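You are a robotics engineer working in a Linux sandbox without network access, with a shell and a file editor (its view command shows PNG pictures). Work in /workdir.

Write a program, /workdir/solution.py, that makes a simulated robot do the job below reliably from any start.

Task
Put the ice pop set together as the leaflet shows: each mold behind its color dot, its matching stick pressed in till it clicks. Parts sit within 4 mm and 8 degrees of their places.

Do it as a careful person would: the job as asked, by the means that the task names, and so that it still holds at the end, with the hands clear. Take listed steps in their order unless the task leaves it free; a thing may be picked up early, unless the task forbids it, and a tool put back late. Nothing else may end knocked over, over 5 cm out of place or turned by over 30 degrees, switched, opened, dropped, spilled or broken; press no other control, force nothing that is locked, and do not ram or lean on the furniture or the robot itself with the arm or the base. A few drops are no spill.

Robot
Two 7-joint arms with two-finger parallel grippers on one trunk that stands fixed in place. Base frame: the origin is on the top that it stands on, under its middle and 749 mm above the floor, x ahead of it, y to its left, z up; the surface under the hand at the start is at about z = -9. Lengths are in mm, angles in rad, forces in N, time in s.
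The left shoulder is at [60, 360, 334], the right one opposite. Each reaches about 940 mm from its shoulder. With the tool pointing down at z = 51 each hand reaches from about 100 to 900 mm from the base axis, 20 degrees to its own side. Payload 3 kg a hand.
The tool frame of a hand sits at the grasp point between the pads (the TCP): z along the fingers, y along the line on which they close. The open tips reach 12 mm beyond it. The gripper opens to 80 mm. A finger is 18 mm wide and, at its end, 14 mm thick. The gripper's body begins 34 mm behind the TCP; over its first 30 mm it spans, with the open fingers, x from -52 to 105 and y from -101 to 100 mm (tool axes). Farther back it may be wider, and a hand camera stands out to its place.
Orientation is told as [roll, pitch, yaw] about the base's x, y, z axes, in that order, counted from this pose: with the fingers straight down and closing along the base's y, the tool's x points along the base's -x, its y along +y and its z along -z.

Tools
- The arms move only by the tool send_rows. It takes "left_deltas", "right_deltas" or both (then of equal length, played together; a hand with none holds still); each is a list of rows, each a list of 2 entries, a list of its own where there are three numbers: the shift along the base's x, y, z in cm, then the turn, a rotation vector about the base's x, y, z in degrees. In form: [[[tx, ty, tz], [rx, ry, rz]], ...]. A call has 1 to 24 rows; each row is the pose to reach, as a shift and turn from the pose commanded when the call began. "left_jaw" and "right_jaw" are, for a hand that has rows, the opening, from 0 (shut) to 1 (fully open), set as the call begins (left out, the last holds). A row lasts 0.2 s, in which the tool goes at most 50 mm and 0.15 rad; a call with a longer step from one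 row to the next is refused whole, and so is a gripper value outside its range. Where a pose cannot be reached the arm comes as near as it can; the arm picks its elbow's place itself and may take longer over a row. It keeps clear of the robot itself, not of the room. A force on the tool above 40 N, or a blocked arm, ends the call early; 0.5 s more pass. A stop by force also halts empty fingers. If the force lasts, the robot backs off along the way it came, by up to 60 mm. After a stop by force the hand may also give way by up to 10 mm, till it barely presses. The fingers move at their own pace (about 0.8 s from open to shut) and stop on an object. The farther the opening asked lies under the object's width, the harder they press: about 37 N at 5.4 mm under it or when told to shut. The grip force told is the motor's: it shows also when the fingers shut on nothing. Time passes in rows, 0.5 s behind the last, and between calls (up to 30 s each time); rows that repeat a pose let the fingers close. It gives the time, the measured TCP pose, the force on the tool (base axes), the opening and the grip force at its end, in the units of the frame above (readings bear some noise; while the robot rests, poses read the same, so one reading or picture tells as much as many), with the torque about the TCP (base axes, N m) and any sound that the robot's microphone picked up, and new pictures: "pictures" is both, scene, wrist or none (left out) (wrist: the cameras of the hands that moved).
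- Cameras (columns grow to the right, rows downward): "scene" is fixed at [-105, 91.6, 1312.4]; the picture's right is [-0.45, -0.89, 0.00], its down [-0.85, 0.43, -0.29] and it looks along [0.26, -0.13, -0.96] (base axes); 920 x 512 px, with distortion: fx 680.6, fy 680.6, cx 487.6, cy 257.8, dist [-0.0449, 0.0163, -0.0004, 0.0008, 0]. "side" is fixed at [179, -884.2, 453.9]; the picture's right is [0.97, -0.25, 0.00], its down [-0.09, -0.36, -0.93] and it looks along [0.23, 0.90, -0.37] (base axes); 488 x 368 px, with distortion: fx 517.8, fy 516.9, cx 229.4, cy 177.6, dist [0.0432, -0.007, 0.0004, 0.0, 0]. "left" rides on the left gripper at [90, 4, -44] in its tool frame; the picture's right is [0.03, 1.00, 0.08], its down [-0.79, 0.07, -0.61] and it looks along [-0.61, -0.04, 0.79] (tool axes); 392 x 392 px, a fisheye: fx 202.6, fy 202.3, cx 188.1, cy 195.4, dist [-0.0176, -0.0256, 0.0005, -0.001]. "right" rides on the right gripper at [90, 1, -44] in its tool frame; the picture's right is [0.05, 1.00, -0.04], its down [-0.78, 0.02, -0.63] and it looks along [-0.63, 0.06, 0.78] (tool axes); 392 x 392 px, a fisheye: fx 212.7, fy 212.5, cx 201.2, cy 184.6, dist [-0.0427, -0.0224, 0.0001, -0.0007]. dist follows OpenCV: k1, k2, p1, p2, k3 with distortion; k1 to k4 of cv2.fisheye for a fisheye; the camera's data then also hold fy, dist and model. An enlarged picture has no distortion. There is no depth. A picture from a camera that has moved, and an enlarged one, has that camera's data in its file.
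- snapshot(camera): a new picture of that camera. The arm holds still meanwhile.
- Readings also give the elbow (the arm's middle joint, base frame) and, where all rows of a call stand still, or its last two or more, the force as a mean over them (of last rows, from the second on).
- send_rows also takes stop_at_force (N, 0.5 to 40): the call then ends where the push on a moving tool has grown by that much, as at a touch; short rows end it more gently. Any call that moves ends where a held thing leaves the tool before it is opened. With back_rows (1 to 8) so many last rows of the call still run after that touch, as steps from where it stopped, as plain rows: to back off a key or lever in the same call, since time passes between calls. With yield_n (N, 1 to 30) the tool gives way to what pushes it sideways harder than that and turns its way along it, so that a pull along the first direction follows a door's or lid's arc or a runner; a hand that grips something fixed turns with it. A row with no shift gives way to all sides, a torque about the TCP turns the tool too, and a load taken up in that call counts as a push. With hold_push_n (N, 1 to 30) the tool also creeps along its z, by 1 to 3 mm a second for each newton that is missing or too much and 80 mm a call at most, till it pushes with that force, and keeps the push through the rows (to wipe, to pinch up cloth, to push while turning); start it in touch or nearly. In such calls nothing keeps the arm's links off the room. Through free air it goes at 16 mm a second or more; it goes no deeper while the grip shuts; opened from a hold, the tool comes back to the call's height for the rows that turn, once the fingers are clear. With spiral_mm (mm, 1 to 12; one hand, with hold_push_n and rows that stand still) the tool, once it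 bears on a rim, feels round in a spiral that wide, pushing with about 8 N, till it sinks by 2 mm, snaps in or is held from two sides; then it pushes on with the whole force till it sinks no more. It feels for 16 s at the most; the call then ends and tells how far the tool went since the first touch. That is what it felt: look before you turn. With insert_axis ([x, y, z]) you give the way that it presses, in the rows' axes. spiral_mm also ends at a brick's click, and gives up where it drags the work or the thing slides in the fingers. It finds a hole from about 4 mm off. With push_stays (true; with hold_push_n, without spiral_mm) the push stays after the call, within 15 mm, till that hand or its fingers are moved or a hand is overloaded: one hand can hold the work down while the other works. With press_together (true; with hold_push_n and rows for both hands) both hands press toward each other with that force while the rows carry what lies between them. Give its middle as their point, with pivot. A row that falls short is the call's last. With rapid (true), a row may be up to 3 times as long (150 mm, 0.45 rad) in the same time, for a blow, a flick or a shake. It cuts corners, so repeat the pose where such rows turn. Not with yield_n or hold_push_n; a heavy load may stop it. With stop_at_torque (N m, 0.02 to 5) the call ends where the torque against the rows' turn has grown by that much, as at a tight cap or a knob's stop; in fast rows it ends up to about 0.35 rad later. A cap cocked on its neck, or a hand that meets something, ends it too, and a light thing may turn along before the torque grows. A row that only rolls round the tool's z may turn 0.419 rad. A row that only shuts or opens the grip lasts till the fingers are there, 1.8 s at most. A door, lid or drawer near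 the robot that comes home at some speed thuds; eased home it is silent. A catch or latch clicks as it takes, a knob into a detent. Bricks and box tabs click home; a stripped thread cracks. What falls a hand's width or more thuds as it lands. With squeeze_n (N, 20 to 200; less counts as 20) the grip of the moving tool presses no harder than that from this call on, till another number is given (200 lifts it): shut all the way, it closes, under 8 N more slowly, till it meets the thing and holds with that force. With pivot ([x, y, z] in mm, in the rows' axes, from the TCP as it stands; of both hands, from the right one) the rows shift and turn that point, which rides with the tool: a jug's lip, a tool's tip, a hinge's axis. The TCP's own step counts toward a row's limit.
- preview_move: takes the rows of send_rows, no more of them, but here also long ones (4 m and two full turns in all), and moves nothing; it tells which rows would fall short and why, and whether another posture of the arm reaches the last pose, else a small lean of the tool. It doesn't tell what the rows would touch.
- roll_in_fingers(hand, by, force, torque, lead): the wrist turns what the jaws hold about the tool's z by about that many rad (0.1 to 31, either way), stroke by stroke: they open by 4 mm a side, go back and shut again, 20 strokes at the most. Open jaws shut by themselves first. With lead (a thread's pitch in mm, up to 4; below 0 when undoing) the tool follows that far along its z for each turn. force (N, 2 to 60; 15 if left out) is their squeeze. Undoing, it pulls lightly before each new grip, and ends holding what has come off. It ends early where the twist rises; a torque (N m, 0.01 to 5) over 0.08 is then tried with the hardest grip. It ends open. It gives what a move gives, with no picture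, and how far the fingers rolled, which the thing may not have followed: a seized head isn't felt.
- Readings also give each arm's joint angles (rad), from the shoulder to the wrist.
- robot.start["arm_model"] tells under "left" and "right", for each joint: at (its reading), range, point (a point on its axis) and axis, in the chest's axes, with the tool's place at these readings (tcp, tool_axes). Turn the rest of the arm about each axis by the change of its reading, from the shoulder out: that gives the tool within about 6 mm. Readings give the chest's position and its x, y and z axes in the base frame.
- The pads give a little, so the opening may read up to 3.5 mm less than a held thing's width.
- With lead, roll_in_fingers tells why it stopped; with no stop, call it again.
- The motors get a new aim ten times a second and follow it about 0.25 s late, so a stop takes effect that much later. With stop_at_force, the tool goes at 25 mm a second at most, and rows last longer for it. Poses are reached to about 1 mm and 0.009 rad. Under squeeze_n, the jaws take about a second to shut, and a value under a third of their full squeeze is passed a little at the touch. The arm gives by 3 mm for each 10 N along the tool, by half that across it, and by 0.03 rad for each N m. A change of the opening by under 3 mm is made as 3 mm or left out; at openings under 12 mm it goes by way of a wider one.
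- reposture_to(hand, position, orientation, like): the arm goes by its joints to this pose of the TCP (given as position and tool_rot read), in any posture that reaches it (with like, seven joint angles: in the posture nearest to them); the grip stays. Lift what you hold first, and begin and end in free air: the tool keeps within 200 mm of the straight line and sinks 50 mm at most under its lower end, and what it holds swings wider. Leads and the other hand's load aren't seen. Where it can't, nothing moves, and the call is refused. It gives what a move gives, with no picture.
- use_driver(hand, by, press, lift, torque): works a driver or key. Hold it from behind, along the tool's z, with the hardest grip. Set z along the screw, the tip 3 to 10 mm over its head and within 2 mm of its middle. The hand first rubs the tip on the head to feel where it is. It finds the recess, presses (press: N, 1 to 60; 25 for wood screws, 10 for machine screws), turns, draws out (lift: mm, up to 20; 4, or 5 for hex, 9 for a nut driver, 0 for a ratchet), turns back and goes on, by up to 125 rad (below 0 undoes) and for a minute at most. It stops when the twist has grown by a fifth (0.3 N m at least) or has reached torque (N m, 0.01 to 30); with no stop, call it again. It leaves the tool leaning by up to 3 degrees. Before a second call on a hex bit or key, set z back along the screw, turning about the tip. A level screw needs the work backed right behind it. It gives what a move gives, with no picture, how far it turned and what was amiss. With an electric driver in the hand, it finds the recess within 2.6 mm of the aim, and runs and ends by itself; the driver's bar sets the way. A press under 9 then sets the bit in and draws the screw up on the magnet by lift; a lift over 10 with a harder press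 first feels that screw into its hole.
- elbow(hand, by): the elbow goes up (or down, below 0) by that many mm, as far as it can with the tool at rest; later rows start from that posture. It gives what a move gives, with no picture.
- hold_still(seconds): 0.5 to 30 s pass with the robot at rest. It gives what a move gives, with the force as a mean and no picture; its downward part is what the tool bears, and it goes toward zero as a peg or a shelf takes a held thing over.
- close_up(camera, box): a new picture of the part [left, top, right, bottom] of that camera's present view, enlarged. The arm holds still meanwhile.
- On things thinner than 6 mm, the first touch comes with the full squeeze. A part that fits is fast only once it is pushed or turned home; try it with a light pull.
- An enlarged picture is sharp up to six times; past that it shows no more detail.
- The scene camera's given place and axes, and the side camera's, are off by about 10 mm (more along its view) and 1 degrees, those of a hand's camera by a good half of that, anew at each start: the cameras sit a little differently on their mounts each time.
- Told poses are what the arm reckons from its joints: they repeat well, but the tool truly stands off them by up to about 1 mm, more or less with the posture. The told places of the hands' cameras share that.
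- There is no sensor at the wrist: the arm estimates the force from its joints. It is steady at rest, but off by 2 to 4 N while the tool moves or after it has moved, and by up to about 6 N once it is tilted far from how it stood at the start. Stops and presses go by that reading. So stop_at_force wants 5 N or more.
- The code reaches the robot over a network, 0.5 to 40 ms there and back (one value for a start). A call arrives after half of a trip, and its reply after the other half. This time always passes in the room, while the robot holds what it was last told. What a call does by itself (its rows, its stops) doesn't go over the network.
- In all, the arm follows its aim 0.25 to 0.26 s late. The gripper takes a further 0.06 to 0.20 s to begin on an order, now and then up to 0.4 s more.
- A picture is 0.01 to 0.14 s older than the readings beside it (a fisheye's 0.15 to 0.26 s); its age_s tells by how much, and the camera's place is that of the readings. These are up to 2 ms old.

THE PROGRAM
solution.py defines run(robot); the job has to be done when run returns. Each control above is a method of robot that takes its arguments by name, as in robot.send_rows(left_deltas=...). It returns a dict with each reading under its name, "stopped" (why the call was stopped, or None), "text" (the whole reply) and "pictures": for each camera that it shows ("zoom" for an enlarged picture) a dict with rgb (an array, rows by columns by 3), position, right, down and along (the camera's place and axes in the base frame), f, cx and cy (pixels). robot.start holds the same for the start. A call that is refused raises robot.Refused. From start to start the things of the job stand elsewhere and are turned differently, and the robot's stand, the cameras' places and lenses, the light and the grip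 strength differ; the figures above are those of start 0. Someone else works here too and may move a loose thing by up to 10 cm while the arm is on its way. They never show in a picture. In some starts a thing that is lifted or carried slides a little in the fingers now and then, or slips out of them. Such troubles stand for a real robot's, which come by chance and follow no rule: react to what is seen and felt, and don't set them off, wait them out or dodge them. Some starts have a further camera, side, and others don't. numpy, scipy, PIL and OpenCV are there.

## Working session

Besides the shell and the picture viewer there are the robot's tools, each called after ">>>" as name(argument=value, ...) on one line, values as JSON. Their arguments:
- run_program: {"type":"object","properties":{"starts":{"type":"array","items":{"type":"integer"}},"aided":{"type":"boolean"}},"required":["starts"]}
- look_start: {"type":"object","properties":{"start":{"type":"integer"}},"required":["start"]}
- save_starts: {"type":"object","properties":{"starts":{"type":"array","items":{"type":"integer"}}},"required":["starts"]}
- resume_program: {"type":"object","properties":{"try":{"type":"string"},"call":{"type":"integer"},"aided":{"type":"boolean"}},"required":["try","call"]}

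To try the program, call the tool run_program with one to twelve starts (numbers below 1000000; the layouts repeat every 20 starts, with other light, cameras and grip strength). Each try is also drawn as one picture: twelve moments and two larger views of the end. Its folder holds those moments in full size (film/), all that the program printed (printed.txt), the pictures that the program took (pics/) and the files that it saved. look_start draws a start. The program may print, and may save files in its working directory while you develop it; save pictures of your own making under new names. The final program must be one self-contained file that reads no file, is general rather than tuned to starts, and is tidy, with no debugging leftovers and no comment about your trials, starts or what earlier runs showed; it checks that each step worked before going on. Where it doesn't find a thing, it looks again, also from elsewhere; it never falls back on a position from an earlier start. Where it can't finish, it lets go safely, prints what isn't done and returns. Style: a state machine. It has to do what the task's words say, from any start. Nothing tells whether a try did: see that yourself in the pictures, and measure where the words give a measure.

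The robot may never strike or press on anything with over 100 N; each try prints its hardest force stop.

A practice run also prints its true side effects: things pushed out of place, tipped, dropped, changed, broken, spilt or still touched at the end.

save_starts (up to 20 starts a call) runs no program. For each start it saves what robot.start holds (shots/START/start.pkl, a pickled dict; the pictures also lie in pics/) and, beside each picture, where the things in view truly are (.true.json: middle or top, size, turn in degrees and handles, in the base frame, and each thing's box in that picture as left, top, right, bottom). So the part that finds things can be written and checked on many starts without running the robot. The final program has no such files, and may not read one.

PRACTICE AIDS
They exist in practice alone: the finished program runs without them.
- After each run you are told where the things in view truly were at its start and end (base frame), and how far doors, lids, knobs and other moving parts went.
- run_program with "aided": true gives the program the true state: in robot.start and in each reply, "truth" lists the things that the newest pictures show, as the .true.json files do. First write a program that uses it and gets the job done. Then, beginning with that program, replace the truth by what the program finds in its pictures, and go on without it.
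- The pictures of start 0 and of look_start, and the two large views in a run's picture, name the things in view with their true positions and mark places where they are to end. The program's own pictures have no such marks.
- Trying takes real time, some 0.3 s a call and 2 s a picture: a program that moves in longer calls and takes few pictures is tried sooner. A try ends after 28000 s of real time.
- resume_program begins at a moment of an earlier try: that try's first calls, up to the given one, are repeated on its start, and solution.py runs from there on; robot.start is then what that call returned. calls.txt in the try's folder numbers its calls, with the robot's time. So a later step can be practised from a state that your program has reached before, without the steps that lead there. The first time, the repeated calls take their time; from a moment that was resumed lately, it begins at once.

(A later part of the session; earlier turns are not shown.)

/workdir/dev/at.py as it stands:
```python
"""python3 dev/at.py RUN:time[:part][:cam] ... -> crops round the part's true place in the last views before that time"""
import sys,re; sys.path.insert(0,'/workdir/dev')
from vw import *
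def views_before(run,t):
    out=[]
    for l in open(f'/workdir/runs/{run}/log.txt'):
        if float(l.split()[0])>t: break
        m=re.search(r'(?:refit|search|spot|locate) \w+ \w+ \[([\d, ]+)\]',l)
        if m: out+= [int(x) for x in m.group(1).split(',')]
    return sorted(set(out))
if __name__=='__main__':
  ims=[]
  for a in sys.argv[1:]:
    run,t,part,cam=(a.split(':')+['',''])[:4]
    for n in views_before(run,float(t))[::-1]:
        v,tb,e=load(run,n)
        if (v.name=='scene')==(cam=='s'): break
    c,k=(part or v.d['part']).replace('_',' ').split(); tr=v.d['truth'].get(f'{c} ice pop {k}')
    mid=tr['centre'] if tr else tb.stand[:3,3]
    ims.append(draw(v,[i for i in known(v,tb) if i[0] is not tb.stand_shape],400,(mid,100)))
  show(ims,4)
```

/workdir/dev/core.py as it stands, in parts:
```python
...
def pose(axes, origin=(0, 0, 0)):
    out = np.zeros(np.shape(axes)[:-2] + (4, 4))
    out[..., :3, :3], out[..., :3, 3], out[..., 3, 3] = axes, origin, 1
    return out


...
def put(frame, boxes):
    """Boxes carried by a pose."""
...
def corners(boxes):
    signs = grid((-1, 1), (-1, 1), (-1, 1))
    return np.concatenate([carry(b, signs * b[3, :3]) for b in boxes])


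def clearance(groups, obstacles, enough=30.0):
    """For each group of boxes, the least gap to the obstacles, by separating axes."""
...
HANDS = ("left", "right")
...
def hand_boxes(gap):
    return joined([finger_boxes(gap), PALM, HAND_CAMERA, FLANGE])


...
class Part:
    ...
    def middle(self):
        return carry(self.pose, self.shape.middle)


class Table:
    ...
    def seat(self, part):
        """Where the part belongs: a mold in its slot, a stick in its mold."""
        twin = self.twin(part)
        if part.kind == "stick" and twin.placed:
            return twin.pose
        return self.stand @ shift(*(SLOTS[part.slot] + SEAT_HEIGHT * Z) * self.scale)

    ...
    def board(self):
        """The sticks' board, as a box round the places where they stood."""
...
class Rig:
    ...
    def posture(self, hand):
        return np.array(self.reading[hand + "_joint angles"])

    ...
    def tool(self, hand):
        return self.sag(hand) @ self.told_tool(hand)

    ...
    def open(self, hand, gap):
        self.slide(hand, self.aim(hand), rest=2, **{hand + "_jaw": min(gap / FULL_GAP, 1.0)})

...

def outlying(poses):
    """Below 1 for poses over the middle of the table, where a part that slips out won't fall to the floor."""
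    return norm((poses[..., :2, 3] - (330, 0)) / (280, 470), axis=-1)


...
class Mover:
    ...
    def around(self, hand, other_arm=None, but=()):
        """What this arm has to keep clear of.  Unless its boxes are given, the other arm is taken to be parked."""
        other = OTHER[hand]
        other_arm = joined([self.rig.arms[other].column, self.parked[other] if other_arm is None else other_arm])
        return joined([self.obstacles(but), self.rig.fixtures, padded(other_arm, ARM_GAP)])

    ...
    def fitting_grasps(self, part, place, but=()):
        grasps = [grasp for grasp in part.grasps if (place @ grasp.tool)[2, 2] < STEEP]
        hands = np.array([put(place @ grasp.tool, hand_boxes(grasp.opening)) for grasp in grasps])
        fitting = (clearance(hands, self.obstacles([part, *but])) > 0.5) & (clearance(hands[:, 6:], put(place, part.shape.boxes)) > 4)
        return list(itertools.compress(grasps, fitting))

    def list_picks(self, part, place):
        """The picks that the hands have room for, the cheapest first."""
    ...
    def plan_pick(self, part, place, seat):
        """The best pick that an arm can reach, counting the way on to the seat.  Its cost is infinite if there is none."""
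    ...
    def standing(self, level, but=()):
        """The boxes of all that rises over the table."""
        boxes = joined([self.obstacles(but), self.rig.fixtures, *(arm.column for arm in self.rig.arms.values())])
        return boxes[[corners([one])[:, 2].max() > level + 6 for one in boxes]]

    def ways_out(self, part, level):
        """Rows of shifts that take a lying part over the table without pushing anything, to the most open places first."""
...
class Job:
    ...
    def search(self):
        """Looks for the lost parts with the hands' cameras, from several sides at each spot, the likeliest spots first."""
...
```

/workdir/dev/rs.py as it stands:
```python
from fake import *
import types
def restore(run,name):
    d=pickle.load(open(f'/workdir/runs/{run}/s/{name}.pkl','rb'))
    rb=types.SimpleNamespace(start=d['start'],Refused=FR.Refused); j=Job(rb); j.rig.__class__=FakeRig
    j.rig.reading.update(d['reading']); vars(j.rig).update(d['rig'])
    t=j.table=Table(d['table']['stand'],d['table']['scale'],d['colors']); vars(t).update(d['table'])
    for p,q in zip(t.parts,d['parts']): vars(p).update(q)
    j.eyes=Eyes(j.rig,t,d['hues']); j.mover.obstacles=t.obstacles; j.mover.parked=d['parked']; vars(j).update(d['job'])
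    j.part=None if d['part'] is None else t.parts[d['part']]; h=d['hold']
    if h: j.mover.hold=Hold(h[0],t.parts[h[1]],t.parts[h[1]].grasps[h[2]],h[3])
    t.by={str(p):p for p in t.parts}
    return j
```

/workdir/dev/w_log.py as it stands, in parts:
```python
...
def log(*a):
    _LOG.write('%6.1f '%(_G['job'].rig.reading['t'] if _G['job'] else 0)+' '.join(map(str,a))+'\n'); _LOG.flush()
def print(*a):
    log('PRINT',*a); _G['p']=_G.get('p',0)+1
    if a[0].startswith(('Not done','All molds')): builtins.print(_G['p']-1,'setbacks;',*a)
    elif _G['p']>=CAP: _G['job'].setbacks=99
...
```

```bash
cd /workdir; awk '$1>2160 && $1<2225' runs/022_start49/log.txt | cut -c1-150 | grep -v "spot\|posture" | grep -v "refit \(purple\|blue\|red\|orange\|yellow\)" | awk '!/send/ || NR%2==0'; echo; awk '$1>1080 && $1<1550' runs/022_start49/log.txt | grep "purple mold" | grep -v plan | cut -c1-150 | tail -6
```

```text
2161.5     send right [274.9  67.1 103.7] off [0.1 1.8 6.7] gap 22.4 F [-0.9  1.8 15.5]   
2163.4     send right [274.5  67.2 104.8] off [-0.2 -0.2  0.7] gap 22.4 F [ 0.1  1.1 -1.6]   
2167.6 == CHECK green stick call 1361
2167.6   refit green stick [294, 295] [0.92] [6.5 1.7] ERR [-0.9  0.1 -0.7] tilt 1/0
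2167.6 PRINT green stick, check: the green stick doesn't sit right
2167.6 == RECOVER green stick call 1363
2169.7 == SURVEY green stick call 1365
2178.9   stand 297 True [0.9] [217.1  21.   44. ] -164.4 ('TRUE', [217.0, 21.0], -165.0)
2178.9   stand 297 True [] [217.1  21.   44. ] -164.4 ('TRUE', [217.0, 21.0], -165.0)
2178.9 == CHOOSE green stick call 1373
2178.9   plan green stick cost 3.3 left z 19 w 12 open 26 tilt 1 lift 110 [ 0.9 -0.4  0.   2.8 -0.   0.7  1.2]
2178.9 == APPROACH green stick call 1373
2178.9   plan green stick cost 3.3 left z 19 w 12 open 26 tilt 1 lift 110 [ 0.9 -0.4  0.   2.8 -0.   0.7  1.2]
2190.1   refit green stick [300] [0.87] [2.1 0.1] ERR [-0.  -1.7 -0.7] tilt 1/0
2190.1 == PICK green stick call 1378
2190.1   plan green stick cost 3.0 left z 19 w 12 open 26 tilt 1 lift 110 [ 0.9 -0.4  0.   2.8 -0.   0.7  1.2]
2195.2   refit green stick [301] [0.82] [0.6 0.1] ERR [-0.2 -1.2 -0.7] tilt 1/0
2200.2     send left [274.8  70.  102.8] off [ 0.5 -0.5  0.3] gap 12.2 F [-1.2  2.4  1.6]   
2201.3 == REALIGN green stick call 1386
2208.0   watch True [   9.8 -282.1 -135. ]
2208.9   hold left [302, 303] [0.79, 0.8, 0.7, 0.8, 0.82] [ 0.6 -0.2  3. ] [ -1.  -22.3   0.4] ERR [ 9.3  2.5 -1.6] tilt 22/1
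2208.9   refit green mold [304, 305] [0.32] [0.9 0.2] ERR [  0.1  -1.1 -11.3] tilt 0/1
2210.7 == PRESS green stick call 1396
2212.7     send left [276.8  67.  118.9] off [-0.1 -0.   0.9] gap 12.2 F [-2.4  1.   2.3]   
2214.6     send left [276.   66.8 116.3] off [-0.9 -0.2  2.3] gap 12.2 F [-5.2  0.5  6.5]   
2216.4     send left [277.   66.7 116.2] off [ 0.1 -0.3  6.2] gap 12.2 F [-6.9  4.  19.4]   
2218.3     send left [278.   66.9 115.5] off [ 1.1 -0.2  9.5] gap 12.2 F [-6.8  3.9 30.4]   
2220.2     send left [278.8  67.  116. ] off [-0.   0.  -0.5] gap 12.2 F [1.6 2.6 1.4]   
2224.3 == CHECK green stick call 1409
2224.3   refit green stick [306, 307] [0.44] [14.8  3.6] ERR [ 7.4  0.9 -3.5] tilt 4/0
2224.3   refit green stick [306, 307] [0.29] [14.5 19. ] ERR [10.6 -0.3 -0.6] tilt 26/0
2224.3   refit green stick [306, 307] [0.0] [0. 0.] ERR [22.5 -1.8  0.4] tilt 14/0
2224.3 PRINT green stick, check: the green stick isn't in its place
2224.3 == RECOVER green stick call 1411

1268.3 == ROUTE purple mold call 784
1268.3 == CARRY purple mold call 784
1283.0 == SET_IN purple mold call 793
1294.0 == CHECK purple mold call 801
1294.0   refit purple mold [179, 180] [0.94] [0.6 0.3] ERR [ 0.5 -0.6  0.3] tilt 0/0
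1294.0 == CHOOSE purple mold call 803
```

```bash
cd /workdir; python3 dev/at.py 022_start43:944:green_mold 022_start43:1776:blue_stick 022_start44:1114:red_stick 022_start44:2948:green_mold 022_start46:1060:yellow_stick 022_start46:1015:yellow_stick:s 022_start51:1192:yellow_mold:s 022_start49:1114:purple_mold; for r in 43 46 51; do echo $r; grep "locate\|drag\|MAKE" runs/022_start$r/log.txt | cut -c1-150 | tail -14; done
```

```text
43
 755.5   drag green mold None
 847.1   locate red mold [120, 121, 122, 123, 124] 0.87 0.87 [395.2 156.1  15.1] ERR [-0.8 -0.9  1.1] tilt 86/85
 874.6 == MAKE_ROOM green mold call 522
 874.6   drag green mold None
 944.3 == MAKE_ROOM green mold call 561
 944.3   drag green mold None
1160.0   locate orange stick [169, 170, 171, 172, 173] 0.88 0.88 [ 430.  -211.8   14.1] ERR [-1.   0.2  0.1] tilt 105/106
1255.9   locate red stick [184, 185, 186, 187, 188] 0.83 0.83 [ 417.  -474.2   14.4] ERR [-1.   0.8  0.4] tilt 106/106
1727.1   locate blue stick [249, 250, 251, 252, 253] 0.86 0.86 [ 552.7 -132.6   18.3] ERR [-1.3 -1.6  1.3] tilt 107/106
1751.7   locate blue stick [254, 255, 256, 257, 258] 0.63 0.63 [ 532.1 -129.9   15.6] ERR [-21.9   1.1  -1.4] tilt 111/106
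1776.0 == MAKE_ROOM blue stick call 1130
1776.0   drag blue stick None
1782.8 == MAKE_ROOM blue stick call 1138
1782.8   drag blue stick None
46
1222.9   locate yellow stick [211, 212, 213, 214, 215] 0.59 0.59 [ 466.4 -283.9   -4.3] ERR [ 18.4  -3.9 -21.3] tilt 36/106
1258.2   locate yellow stick [216, 217, 218, 219, 220] 0 0.0 None
1275.5   locate yellow stick [221, 222, 223, 224, 225] 0.63 0.53 [ 462.  -294.8   15.8] ERR [ 14.  -14.8  -1.2] tilt 171/106
1294.6   locate yellow stick [226, 227, 228, 229, 230] 0.47 0.46 [ 464.3 -288.9   -3.8] ERR [ 16.3  -8.9 -20.8] tilt 20/106
1321.6   locate yellow stick [231, 232, 233, 234, 235] 0 0.0 None
1351.2   locate yellow stick [236, 237, 238, 239, 240] 0 0.0 None
1370.0   locate yellow stick [241, 242, 243] 0.36 0.0 [ 326.9 -238.4   54.8] ERR [-121.1   41.6   37.8] tilt 15/106
1392.3   locate yellow stick [244, 245, 246, 247, 248] 0.18 0.18 [714.8 261.5 111.5] ERR [266.8 541.5  94.5] tilt 31/106
1424.6   locate yellow stick [249, 250, 251, 252, 253] 0 0.0 None
1450.1   locate yellow stick [254, 255, 256, 257, 258] 0 0.0 None
1474.5   locate yellow stick [259, 260, 261, 262, 263] 0 0.0 None
1496.6   locate yellow stick [264, 265, 266, 267, 268] 0.0 0.0 [332.7 875.4 422.4] ERR [-115.3 1155.4  405.4] tilt 115/106
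1518.8   locate yellow stick [269, 270, 271, 272, 273] 0 0.0 None
1544.7   locate yellow stick [274, 275, 276] 0 0.0 None
51
 125.4   locate yellow mold [21, 22, 23, 24, 25] 0.97 0.97 [333.3 -11.1  12.6] ERR [ 0.3 -0.1 -0.4] tilt 85/85
 506.6   locate green mold [84, 85, 86, 87, 88] 0.87 0.87 [419.1 -12.6  11.6] ERR [ 0.1 -0.6 -1.4] tilt 85/85
 824.8   locate yellow stick [135, 136, 137, 138, 139] 0.92 0.92 [475.7 393.6   8.3] ERR [-0.3 -0.4 -0.7] tilt 105/106
 945.2   locate yellow mold [170, 171, 172, 173, 174] 0.9 0.9 [ 512.  -253.5    2.2] ERR [ 1.  -0.5  0.2] tilt 87/86
1019.2 == MAKE_ROOM yellow mold call 702
1019.2   drag yellow mold None
1105.2 == MAKE_ROOM yellow mold call 742
1105.2   drag yellow mold None
1192.5 == MAKE_ROOM yellow mold call 780
1192.5   drag yellow mold None
```

View /workdir/dev/v.jpg

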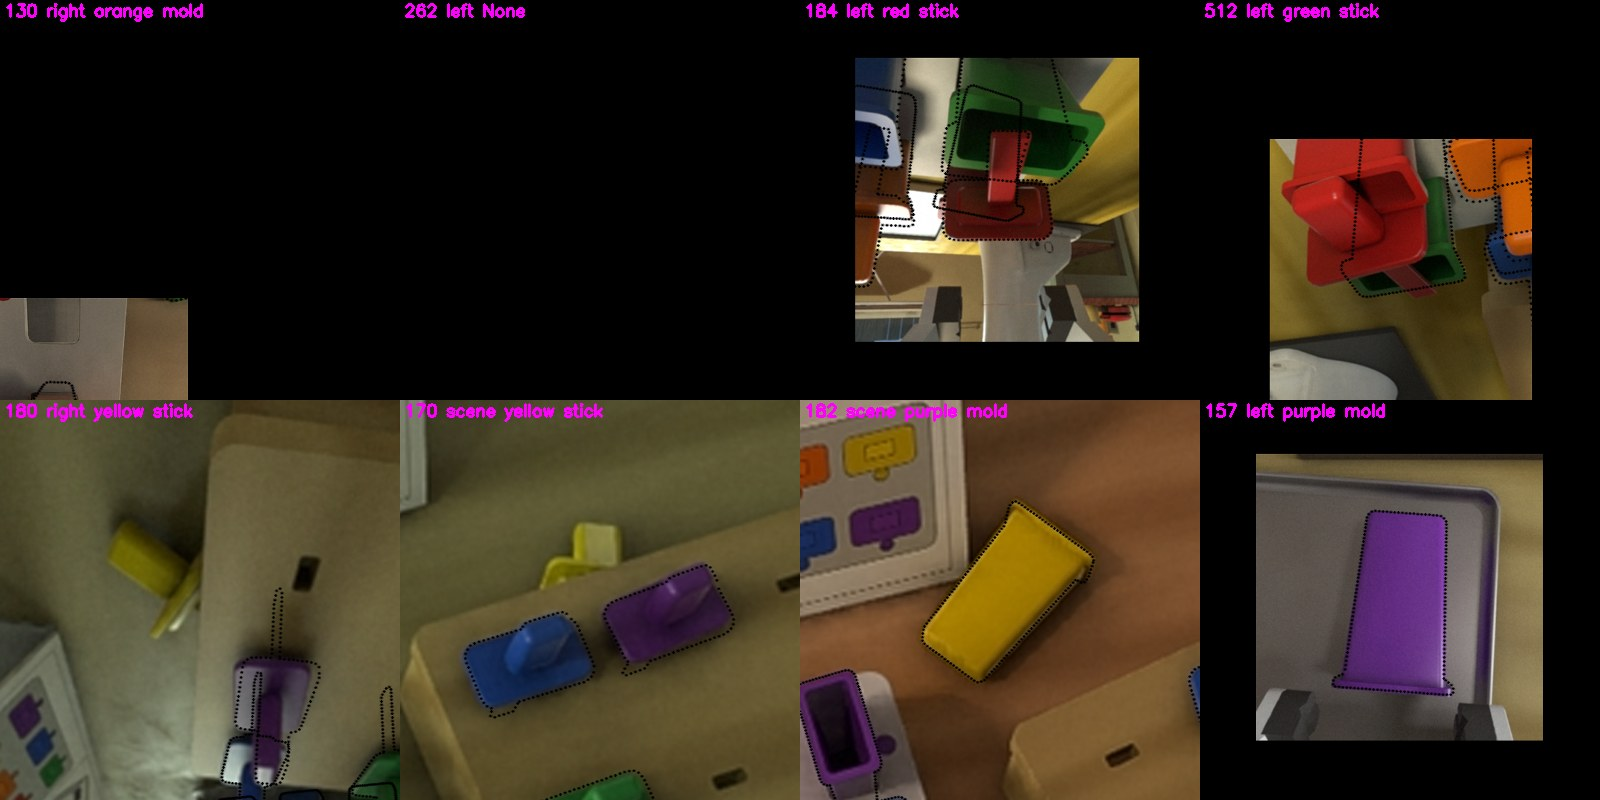

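```bash
cd /workdir/dev; cat > t_ng.py <<'E'
from rs import *
from collections import Counter
for run,name,pn,fix in (('022_start51','780_MAKE_ROOM','yellow mold',0),('022_start43','561_MAKE_ROOM','green mold',0),('022_start43','1130_MAKE_ROOM','blue stick',0)):
    j=restore(run,name); tb,mv=j.table,j.mover; p=tb.by[pn]
    print(run,p,p.middle.round(),'axis',p.pose[:3,2].round(2),'leaflet',corners(tb.leaflet[:1])[::2].round().tolist())
    G=mv.fitting_grasps(p,p.pose); P=[k for k in mv.list_picks(p,p.pose) if np.isfinite(k.cost)]
    print(' fitting',len(G),'picks',len(P),'plan',mv.plan_pick(p,p.pose,tb.seat(p)).cost,'outlying',outlying(p.pose))
    boxes=put(p.pose,p.shape.boxes); st=mv.standing(tb.level,[p]); print(' room',[ (i,round(c)) for i in range(len(st)) if (c:=clearance(boxes[None],st[i:i+1])[0])<30],len(st))
    W=mv.ways_out(p,tb.level); print(' ways',[(w[-1,:2,3].round().tolist(),round(mv.plan_pick(p,w[-1]@p.pose,tb.seat(p)).cost*1.0,1)) for w in W[:8]],len(W))
E
python3 t_ng.py | sed 's/np.float64//g'
```

```text
022_start51 yellow mold [ 512. -254.    2.] axis [ 0.63 -0.78  0.06] leaflet [[534.0, -243.0, -10.0], [506.0, 177.0, -10.0], [543.0, -242.0, -15.0], [515.0, 177.0, -15.0]]
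 fitting 0 picks 0 plan inf outlying 0.958006612510482
 room [(36, -1)] 54
 ways [([-5.0, -30.0], inf), ([-10.0, -28.0], inf), ([-0.0, -30.0], inf), ([-15.0, -26.0], inf), ([-19.0, -23.0], inf), ([-28.0, 10.0], inf), ([-23.0, -19.0], inf), ([-30.0, 5.0], inf)] 16
022_start43 green mold [155.  -3.   6.] axis [-0.96 -0.27  0.03] leaflet [[465.0, -181.0, -5.0], [447.0, 239.0, -5.0], [474.0, -180.0, -10.0], [456.0, 239.0, -10.0]]
 fitting 24 picks 0 plan inf outlying 0.7735072057762232
 room [(34, 17), (39, 19), (41, 16), (43, 24)] 54
 ways [([30.0, 5.0], inf), ([30.0, 0.0], inf), ([28.0, 10.0], inf), ([30.0, -5.0], inf), ([59.0, 10.0], inf)] 5
022_start43 blue stick [ 532. -130.   16.] axis [ 0.87  0.32 -0.36] leaflet [[465.0, -181.0, -5.0], [447.0, 239.0, -5.0], [474.0, -180.0, -10.0], [456.0, 239.0, -10.0]]
 fitting 0 picks 0 plan inf outlying 0.7935612641892555
 room [(34, -12), (35, -12)] 52
 ways [] 0
```

```bash
cd /workdir/dev; cat > t_ng2.py <<'E'
from rs import *
j=restore('022_start51','780_MAKE_ROOM'); tb,mv=j.table,j.mover; p=tb.by['yellow mold']
print(tb.board()[0].round(2), [q.home[:2,3].round() for q in tb.parts[6:]])
st=mv.standing(tb.level,[p]); print(st[36].round(2))
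j=restore('022_start43','561_MAKE_ROOM'); tb,mv=j.table,j.mover; p=tb.by['green mold']
for g in p.grasps:
    t=p.pose@g.tool
    if t[2,2]<-0.95 and g.opening-g.width<8 and g.cost>4 and abs(g.width/tb.scale-42.4)<0.1:
        for h in HANDS[:1]:
            ob=mv.around(h,but=[p]); B=put(t,hand_boxes(g.opening))
            print(t[:3,3].round(),t[:3,0].round(2),[(i,k,round(c)) for i in range(len(B)) for k in range(len(ob)) if (c:=clearance(B[i][None,None],ob[k:k+1])[0])<0.5])
print([(k,o[:3,3].round().tolist()) for k,o in enumerate(ob)][30:52])
E
python3 t_ng2.py | sed 's/np.float64//g'
```

```text
[[   0.97   -0.25    0.    378.28]
 [   0.25    0.97    0.   -351.32]
 [   0.      0.      1.     22.29]
 [  80.15  108.26   31.8     0.  ]] [array([ 400., -276.]), array([ 357., -427.]), array([ 323., -296.]), array([ 340., -361.]), array([ 417., -341.]), array([ 434., -407.])]
[[  0.86  -0.07   0.5  600.4 ]
 [  0.06   1.     0.03 -27.63]
 [ -0.5    0.     0.87 120.06]
 [  5.   210.   152.5    3.  ]]
[166.   0.  17.] [ 0.96  0.27 -0.03] [(4, 34, -2), (5, 34, -8)]
[166.   0.  17.] [-0.96 -0.27  0.03] [(1, 34, -2), (2, 34, -8), (9, 45, -9)]
[163.  -1.  17.] [0.94 0.27 0.23] [(4, 34, -3), (5, 34, -11)]
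[163.  -1.  17.] [-0.94 -0.27 -0.23] [(1, 34, -3), (2, 34, -11), (9, 45, -30), (9, 46, -14), (10, 45, -17), (10, 46, 0)]
[169.   1.  17.] [ 0.92  0.25 -0.29] [(4, 34, 0), (5, 34, -6)]
[169.   1.  17.] [-0.92 -0.25  0.29] [(1, 34, 0), (2, 34, -6)]
[(30, [306.0, -367.0, 70.0]), (31, [306.0, -367.0, 91.0]), (32, [306.0, -367.0, 65.0]), (33, [306.0, -367.0, 36.0]), (34, [271.0, -105.0, 20.0]), (35, [266.0, -378.0, 28.0]), (36, [537.0, 32.0, 125.0]), (37, [608.0, 36.0, 90.0]), (38, [416.0, 177.0, 1.0]), (39, [172.0, 177.0, 1.0]), (40, [294.0, 304.0, 1.0]), (41, [294.0, 50.0, 1.0]), (42, [294.0, 177.0, -4.0]), (43, [0.0, 0.0, -55.0]), (44, [-90.0, 0.0, 500.0]), (45, [-30.0, 0.0, 30.0]), (46, [0.0, 0.0, 25.0]), (47, [431.0, -932.0, 50.0]), (48, [60.0, -360.0, 167.0]), (49, [60.0, -360.0, 60.0]), (50, [60.0, -360.0, 333.0]), (51, [25.0, -360.0, -6.0])]
```

```bash
cd /workdir; awk '($1>350 && $1<358) || ($1>828 && $1<834)' runs/022_start47/log.txt | cut -c1-260; awk '($1>1108 && $1<1115)' runs/022_start49/log.txt | cut -c1-200;  grep "plan purple mold" runs/022_start49/log.txt | head -3; python3 - <<'E'
import re,glob,numpy as np
S=[];H=[]
for f in glob.glob('/workdir/runs/0[12][6712]_*/log.txt'):
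    if not re.search('/0(16|17|21|22)_',f): continue
    prev=''
    for l in open(f):
        if ' hold ' in prev and (m:=re.search(r'refit \w+ mold \[[\d, ]+\] \[([\d.]+)\].*tilt (\d+)/(\d+)',l)): S.append((float(m[1]),int(m[3])))
        if (m:=re.search(r'hold \w+ \[[\d, ]+\] \[([\d., ]+)\].*ERR \[(.*)\] tilt (\d+)/(\d+)',l)):
            s=eval('['+m[1]+']')
            if len(s)>1 and max(s)>s[0]+0.03: H.append((s[0],max(s),round(max(abs(float(x)) for x in m[2].split())),int(m[3])-int(m[4])))
        prev=l
print(sorted(S)[:30],len(S)); print(sorted(H))
E
grep -h "above 40\|N on\|blocked" runs/022_start42/log.txt | cut -c1-330; grep -c . runs/022_start42/printed.txt
```

```text
 354.5     send right [245.7 281.2  21.4] off [-0.2  0.1  0.3] gap 45.2 F [ 1.   0.3 -0.1]   
 355.6     send right [245.7 281.2  21.3] off [-0.2  0.1  0.2] gap 45.2 F [1.  0.3 0. ]   
 357.3 PRINT red mold, pick: it left the fingers
 357.3 == RECOVER red mold call 223
 829.4     send left [491.5 348.2  19.2] off [ 0.2 -0.2 -0.1] gap 44.6 F [ 0.7 -1.3  0.8]   
 830.6     send left [491.5 348.2  19.2] off [ 0.2 -0.2 -0.1] gap 44.4 F [ 0.6 -1.3  0.9]   
 831.7     send left [490.7 348.7  44.2] off [-0.6  0.4 -0.1] gap 44.4 F [ 1.5 -0.7  0. ]   
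 833.3 PRINT purple mold, pick: it left the fingers
 833.3 == RECOVER purple mold call 528
1112.6   refit purple mold [157] [0.98] [0.7 0.3] ERR [-0.3 -0.1  0.1] tilt 86/86
1114.5     send left [283.6 316.   41.8] off [23.9 -2.  27.6] gap 50.9 F [-1.5  0.8 -0.3] NOT REACHED stopped in row 2 (left hand): the force on the tool changed by as much as was asked; the commanded
1114.5 PRINT purple mold, pick: the fingers didn't get round it
1114.5 == RECOVER purple mold call 701
 604.0   plan purple mold cost 23.1 left z -23 w 44 open 57 tilt 11 lift 63 [-0.5  0.3  0.8  2.7  2.7 -0.5 -2.5]
 729.5   plan purple mold cost 19.3 right z -24 w 44 open 51 tilt 26 lift 110 [ 1.1  0.9 -0.   1.3  0.5  1.2  1. ]
 908.2   plan purple mold cost 19.4 right z -24 w 44 open 51 tilt 26 lift 110 [ 1.1  0.9 -0.   1.3  0.5  1.2  1. ]
[(0.07, 13), (0.11, 14), (0.22, 13), (0.24, 13), (0.32, 1), (0.37, 0), (0.52, 12), (0.58, 2), (0.58, 2), (0.59, 2), (0.59, 2), (0.59, 2), (0.59, 2), (0.59, 2), (0.6, 2), (0.63, 10), (0.66, 10), (0.67, 9), (0.7, 0), (0.74, 0), (0.74, 1), (0.77, 0), (0.78, 0), (0.78, 0), (0.82, 0), (0.82, 0), (0.84, 0), (0.85, 0), (0.85, 0), (0.86, 0)] 195
[(0.36, 0.85, 1, 0), (0.62, 0.68, 2, -2), (0.63, 0.67, 3, 4), (0.68, 0.98, 0, 0), (0.79, 0.83, 3, 1)]
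1
```

```bash
cd /workdir; grep -h "NOT REACHED" runs/022_start42/log.txt runs/022_start49/log.txt | grep -v "as much as was asked" | cut -c1-300; grep -B9 -A3 -m1 -h "NOT REACHED.* 40 N\|NOT REACHED.*limit" runs/022_start42/log.txt | cut -c1-130
```

```text
 998.6     send right [ 416.1 -400.8   36.4] off [-48.7  -0.3   1.4] gap 0.0 F [-0.5  0.9  1.3] NOT REACHED stopped in row 3 (right hand): the force on the tool passed its limit at 40 N (the readings are from after the stop); the commanded pose is now the measured one ['stopped in row 3 (right hand)
1041.2     send right [ 410.6 -401.9   36.3] off [-53.7   9.1   1.3] gap 0.0 F [-1.3 -0.2  1.4] NOT REACHED stopped in row 3 (right hand): the force on the tool passed its limit at 59 N (the readings are from after the stop); the commanded pose is now the measured one ['stopped in row 3 (right hand)
1083.5     send right [ 411.4 -402.2   36.3] off [-53.1   9.2   1.4] gap 0.0 F [-0.3  0.2  1.5] NOT REACHED stopped in row 3 (right hand): the force on the tool passed its limit at 42 N (the readings are from after the stop); the commanded pose is now the measured one ['stopped in row 3 (right hand)
1125.8     send right [ 412.3 -401.7   36.5] off [-52.4   9.4   1.7] gap 0.0 F [-0.2 -0.3  1.4] NOT REACHED stopped in row 3 (right hand): the force on the tool passed its limit at 42 N (the readings are from after the stop); the commanded pose is now the measured one ['stopped in row 3 (right hand)
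2219.5     send left [278.8  67.  116. ] off [ 1.9 -0.  12. ] gap 12.2 F [0.1 3.  3.3] NOT REACHED stopped in row 2 (left hand): the force on the tool passed its limit at 40 N (the readings are from after the stop); the commanded pose is now the measured one ['stopped in row 2 (left hand): the force
3196.6     send right [256.1  62.3 138.2] off [-0.   4.4 16.6] gap 0.0 F [-1.2  3.9  3.1] NOT REACHED stopped in row 5 (right hand): the force on the tool passed its limit at 41 N (the readings are from after the stop); the commanded pose is now the measured one ['stopped in row 5 (right hand): the 
 976.7   refit green mold [173, 174, 175, 176] [0.96] [1.5 1.7] ERR [-0.1  0.  -0.4] tilt 1/0
 976.7   refit red stick [173, 174, 175, 176] [0.97] [2.1 1.1] ERR [ 0.1 -0.8 -0.1] tilt 1/0
 976.7 == CHOOSE None call 699
 976.7   plan yellow stick cost inf None None None
 976.7   plan orange stick cost inf None None None
 976.7 == MAKE_ROOM yellow stick call 699
 976.7   plan yellow stick cost 7.4 right z -23 w 12 open 25 tilt 17 lift 110 [-0.1  0.   0.1  2.6 -0.4  0.7 -0.6]
 976.7   drag yellow stick ('right', array([ 403.7, -401.5,   29.3]), array([ 463.7, -401.5,   29.3]), [0.0, 0.0, -1.0])
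 996.9     send right [ 404.8 -400.7   36.4] off [ 0.1  0.3 12.5] gap 0.0 F [-0.3 -0.1  2. ] NOT REACHED stopped in row 10 (right 
 998.6     send right [ 416.1 -400.8   36.4] off [-48.7  -0.3   1.4] gap 0.0 F [-0.5  0.9  1.3] NOT REACHED stopped in row 3 (righ
1000.3 == CHOOSE yellow stick call 709
1000.3 == SEARCH yellow stick call 709
1019.5   locate yellow stick [177, 178, 179, 180, 181] 0.93 0.93 [ 399.1 -409.1   11.1] ERR [-0.9 -0.1  0.1] tilt 106/106
```

```bash
cd /workdir; grep "locate yellow stick\|drag\|gap 0.0" runs/022_start42/log.txt | cut -c1-135; cd dev; python3 - <<'E'
from rs import *
j=restore('022_start42','709_CHOOSE'); print(j.rig.tool('right').round(2), j.rig.posture('right'))
j0=restore('022_start42','699_MAKE_ROOM'); print(j0.table.by['yellow stick'].pose.round(2))
E
cd ..; python3 dev/at.py 022_start42:1020:yellow_stick 022_start42:1065:yellow_stick 022_start42:1105:yellow_stick 022_start42:1150:yellow_stick
```

```text
 166.9     send left [339.5 135.5 150.6] off [-0.4 -0.3  0. ] gap 0.0 F [-0.4 -1.6  0.5]   
 168.5     send left [339.4 135.5 152.5] off [-0.1  0.  -0. ] gap 0.0 F [ 0.  -1.7  0.4]   
 686.1     send left [ 303.  -250.9  195.4] off [ 0.5  0.1 -0.3] gap 0.0 F [-0.1 -1.4 -1.6]   
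 713.5   locate yellow stick [128, 129, 130, 131, 132] 0.88 0.88 [ 398.9 -409.    11. ] ERR [-0.1 -0.  -0. ] tilt 106/106
 771.2     send right [ 250.6 -170.1  204.7] off [ 0.3  0.3 -0.1] gap 0.0 F [0.  0.2 1. ]   
 922.5     send left [ 400.1 -118.7  213. ] off [-0.3  0.1  0.2] gap 0.0 F [ 1.4 -1.6 -1.2]   
 976.7   drag yellow stick ('right', array([ 403.7, -401.5,   29.3]), array([ 463.7, -401.5,   29.3]), [0.0, 0.0, -1.0])
 996.9     send right [ 404.8 -400.7   36.4] off [ 0.1  0.3 12.5] gap 0.0 F [-0.3 -0.1  2. ] NOT REACHED stopped in row 10 (right hand)
 998.6     send right [ 416.1 -400.8   36.4] off [-48.7  -0.3   1.4] gap 0.0 F [-0.5  0.9  1.3] NOT REACHED stopped in row 3 (right han
1019.5   locate yellow stick [177, 178, 179, 180, 181] 0.93 0.93 [ 399.1 -409.1   11.1] ERR [-0.9 -0.1  0.1] tilt 106/106
1019.5   drag yellow stick ('right', array([ 403.9, -401.5,   29.5]), array([ 463. , -412. ,   29.5]), [0.0, 0.0, -1.0])
1032.7     send right [ 460.7 -512.1  209.9] off [ 0.4 -0.2  0.1] gap 0.0 F [ 1.2  0.  -0.5]   
1033.8     send right [ 460.7 -512.1  209.9] off [ 0.4 -0.2  0.1] gap 0.0 F [ 1.2  0.1 -0.5]   
1037.0     send right [ 405.3 -401.    50.2] off [0.4 0.2 0.1] gap 0.0 F [-0.4 -1.   1.1]   
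1039.5     send right [ 405.2 -400.7   36.4] off [ 0.3  0.4 12.4] gap 0.0 F [0.  0.1 0.6] NOT REACHED stopped in row 10 (right hand): t
1040.2     send right [ 405.3 -400.7   36.1] off [0.1 0.  1.2] gap 0.0 F [-1.5  0.   6.9]   
1041.2     send right [ 410.6 -401.9   36.3] off [-53.7   9.1   1.3] gap 0.0 F [-1.3 -0.2  1.4] NOT REACHED stopped in row 3 (right han
1061.9   locate yellow stick [182, 183, 184, 185, 186] 0.92 0.92 [ 399.3 -409.2   11.1] ERR [-0.7 -0.2  0.1] tilt 106/106
1061.9   drag yellow stick ('right', array([ 404.1, -401.7,   29.5]), array([ 463.2, -412.1,   29.5]), [0.0, 0.0, -1.0])
1081.9     send right [ 405.4 -401.1   36.3] off [ 0.3  0.1 12.3] gap 0.0 F [-0.4  0.2  0.2] NOT REACHED stopped in row 10 (right hand)
1083.5     send right [ 411.4 -402.2   36.3] off [-53.1   9.2   1.4] gap 0.0 F [-0.3  0.2  1.5] NOT REACHED stopped in row 3 (right han
1104.1   locate yellow stick [187, 188, 189, 190, 191] 0.92 0.92 [ 399.6 -408.8   11. ] ERR [-0.4  0.2  0. ] tilt 106/106
1104.1   drag yellow stick ('right', array([ 404.4, -401.3,   29.4]), array([ 463.4, -411.7,   29.4]), [0.0, 0.0, -1.0])
1124.1     send right [ 405.6 -400.8   36.2] off [ 0.2  0.  12.3] gap 0.0 F [0.2 0.2 3.6] NOT REACHED stopped in row 10 (right hand): t
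1125.8     send right [ 412.3 -401.7   36.5] off [-52.4   9.4   1.7] gap 0.0 F [-0.2 -0.3  1.4] NOT REACHED stopped in row 3 (right han
1146.6   locate yellow stick [192, 193, 194, 195, 196] 0.92 0.92 [ 399.8 -409.1   11.2] ERR [-0.2 -0.1  0.2] tilt 106/106
1146.6   drag yellow stick ('right', array([ 404.5, -401.5,   29.6]), array([ 463.6, -411.9,   29.6]), [0.0, 0.0, -1.0])
1166.8     send right [ 405.7 -400.9   36.3] off [ 0.2  0.2 12.2] gap 0.0 F [1.1 0.2 0.5] NOT REACHED stopped in row 10 (right hand): t
1190.4   locate yellow stick [197, 198, 199, 200, 201] 0.94 0.94 [ 440.  -414.5   21. ] ERR [-1.   0.5  0. ] tilt 114/114
1279.6   drag orange stick ('right', array([420.1, -74.2,  29.7]), array([420.1, -14.2,  29.7]), [0.0, 0.0, -1.0])
1300.8     send right [421.2 -72.8  36.4] off [ 0.8  0.3 12. ] gap 0.0 F [-0.3  1.1  0.1] NOT REACHED stopped in row 10 (right hand): t
[[   0.71   -0.71   -0.    414.53]
 [  -0.71   -0.71    0.   -400.94]
 [  -0.      0.     -1.    145.05]
 [   0.      0.      0.      1.  ]] [-0.07 -0.18 -0.05  2.86 -0.02  0.46 -2.46]
[[  -0.85    0.12    0.52  402.63]
 [   0.53    0.26    0.81 -403.18]
 [  -0.03    0.96   -0.28    8.93]
 [   0.      0.      0.      1.  ]]
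```

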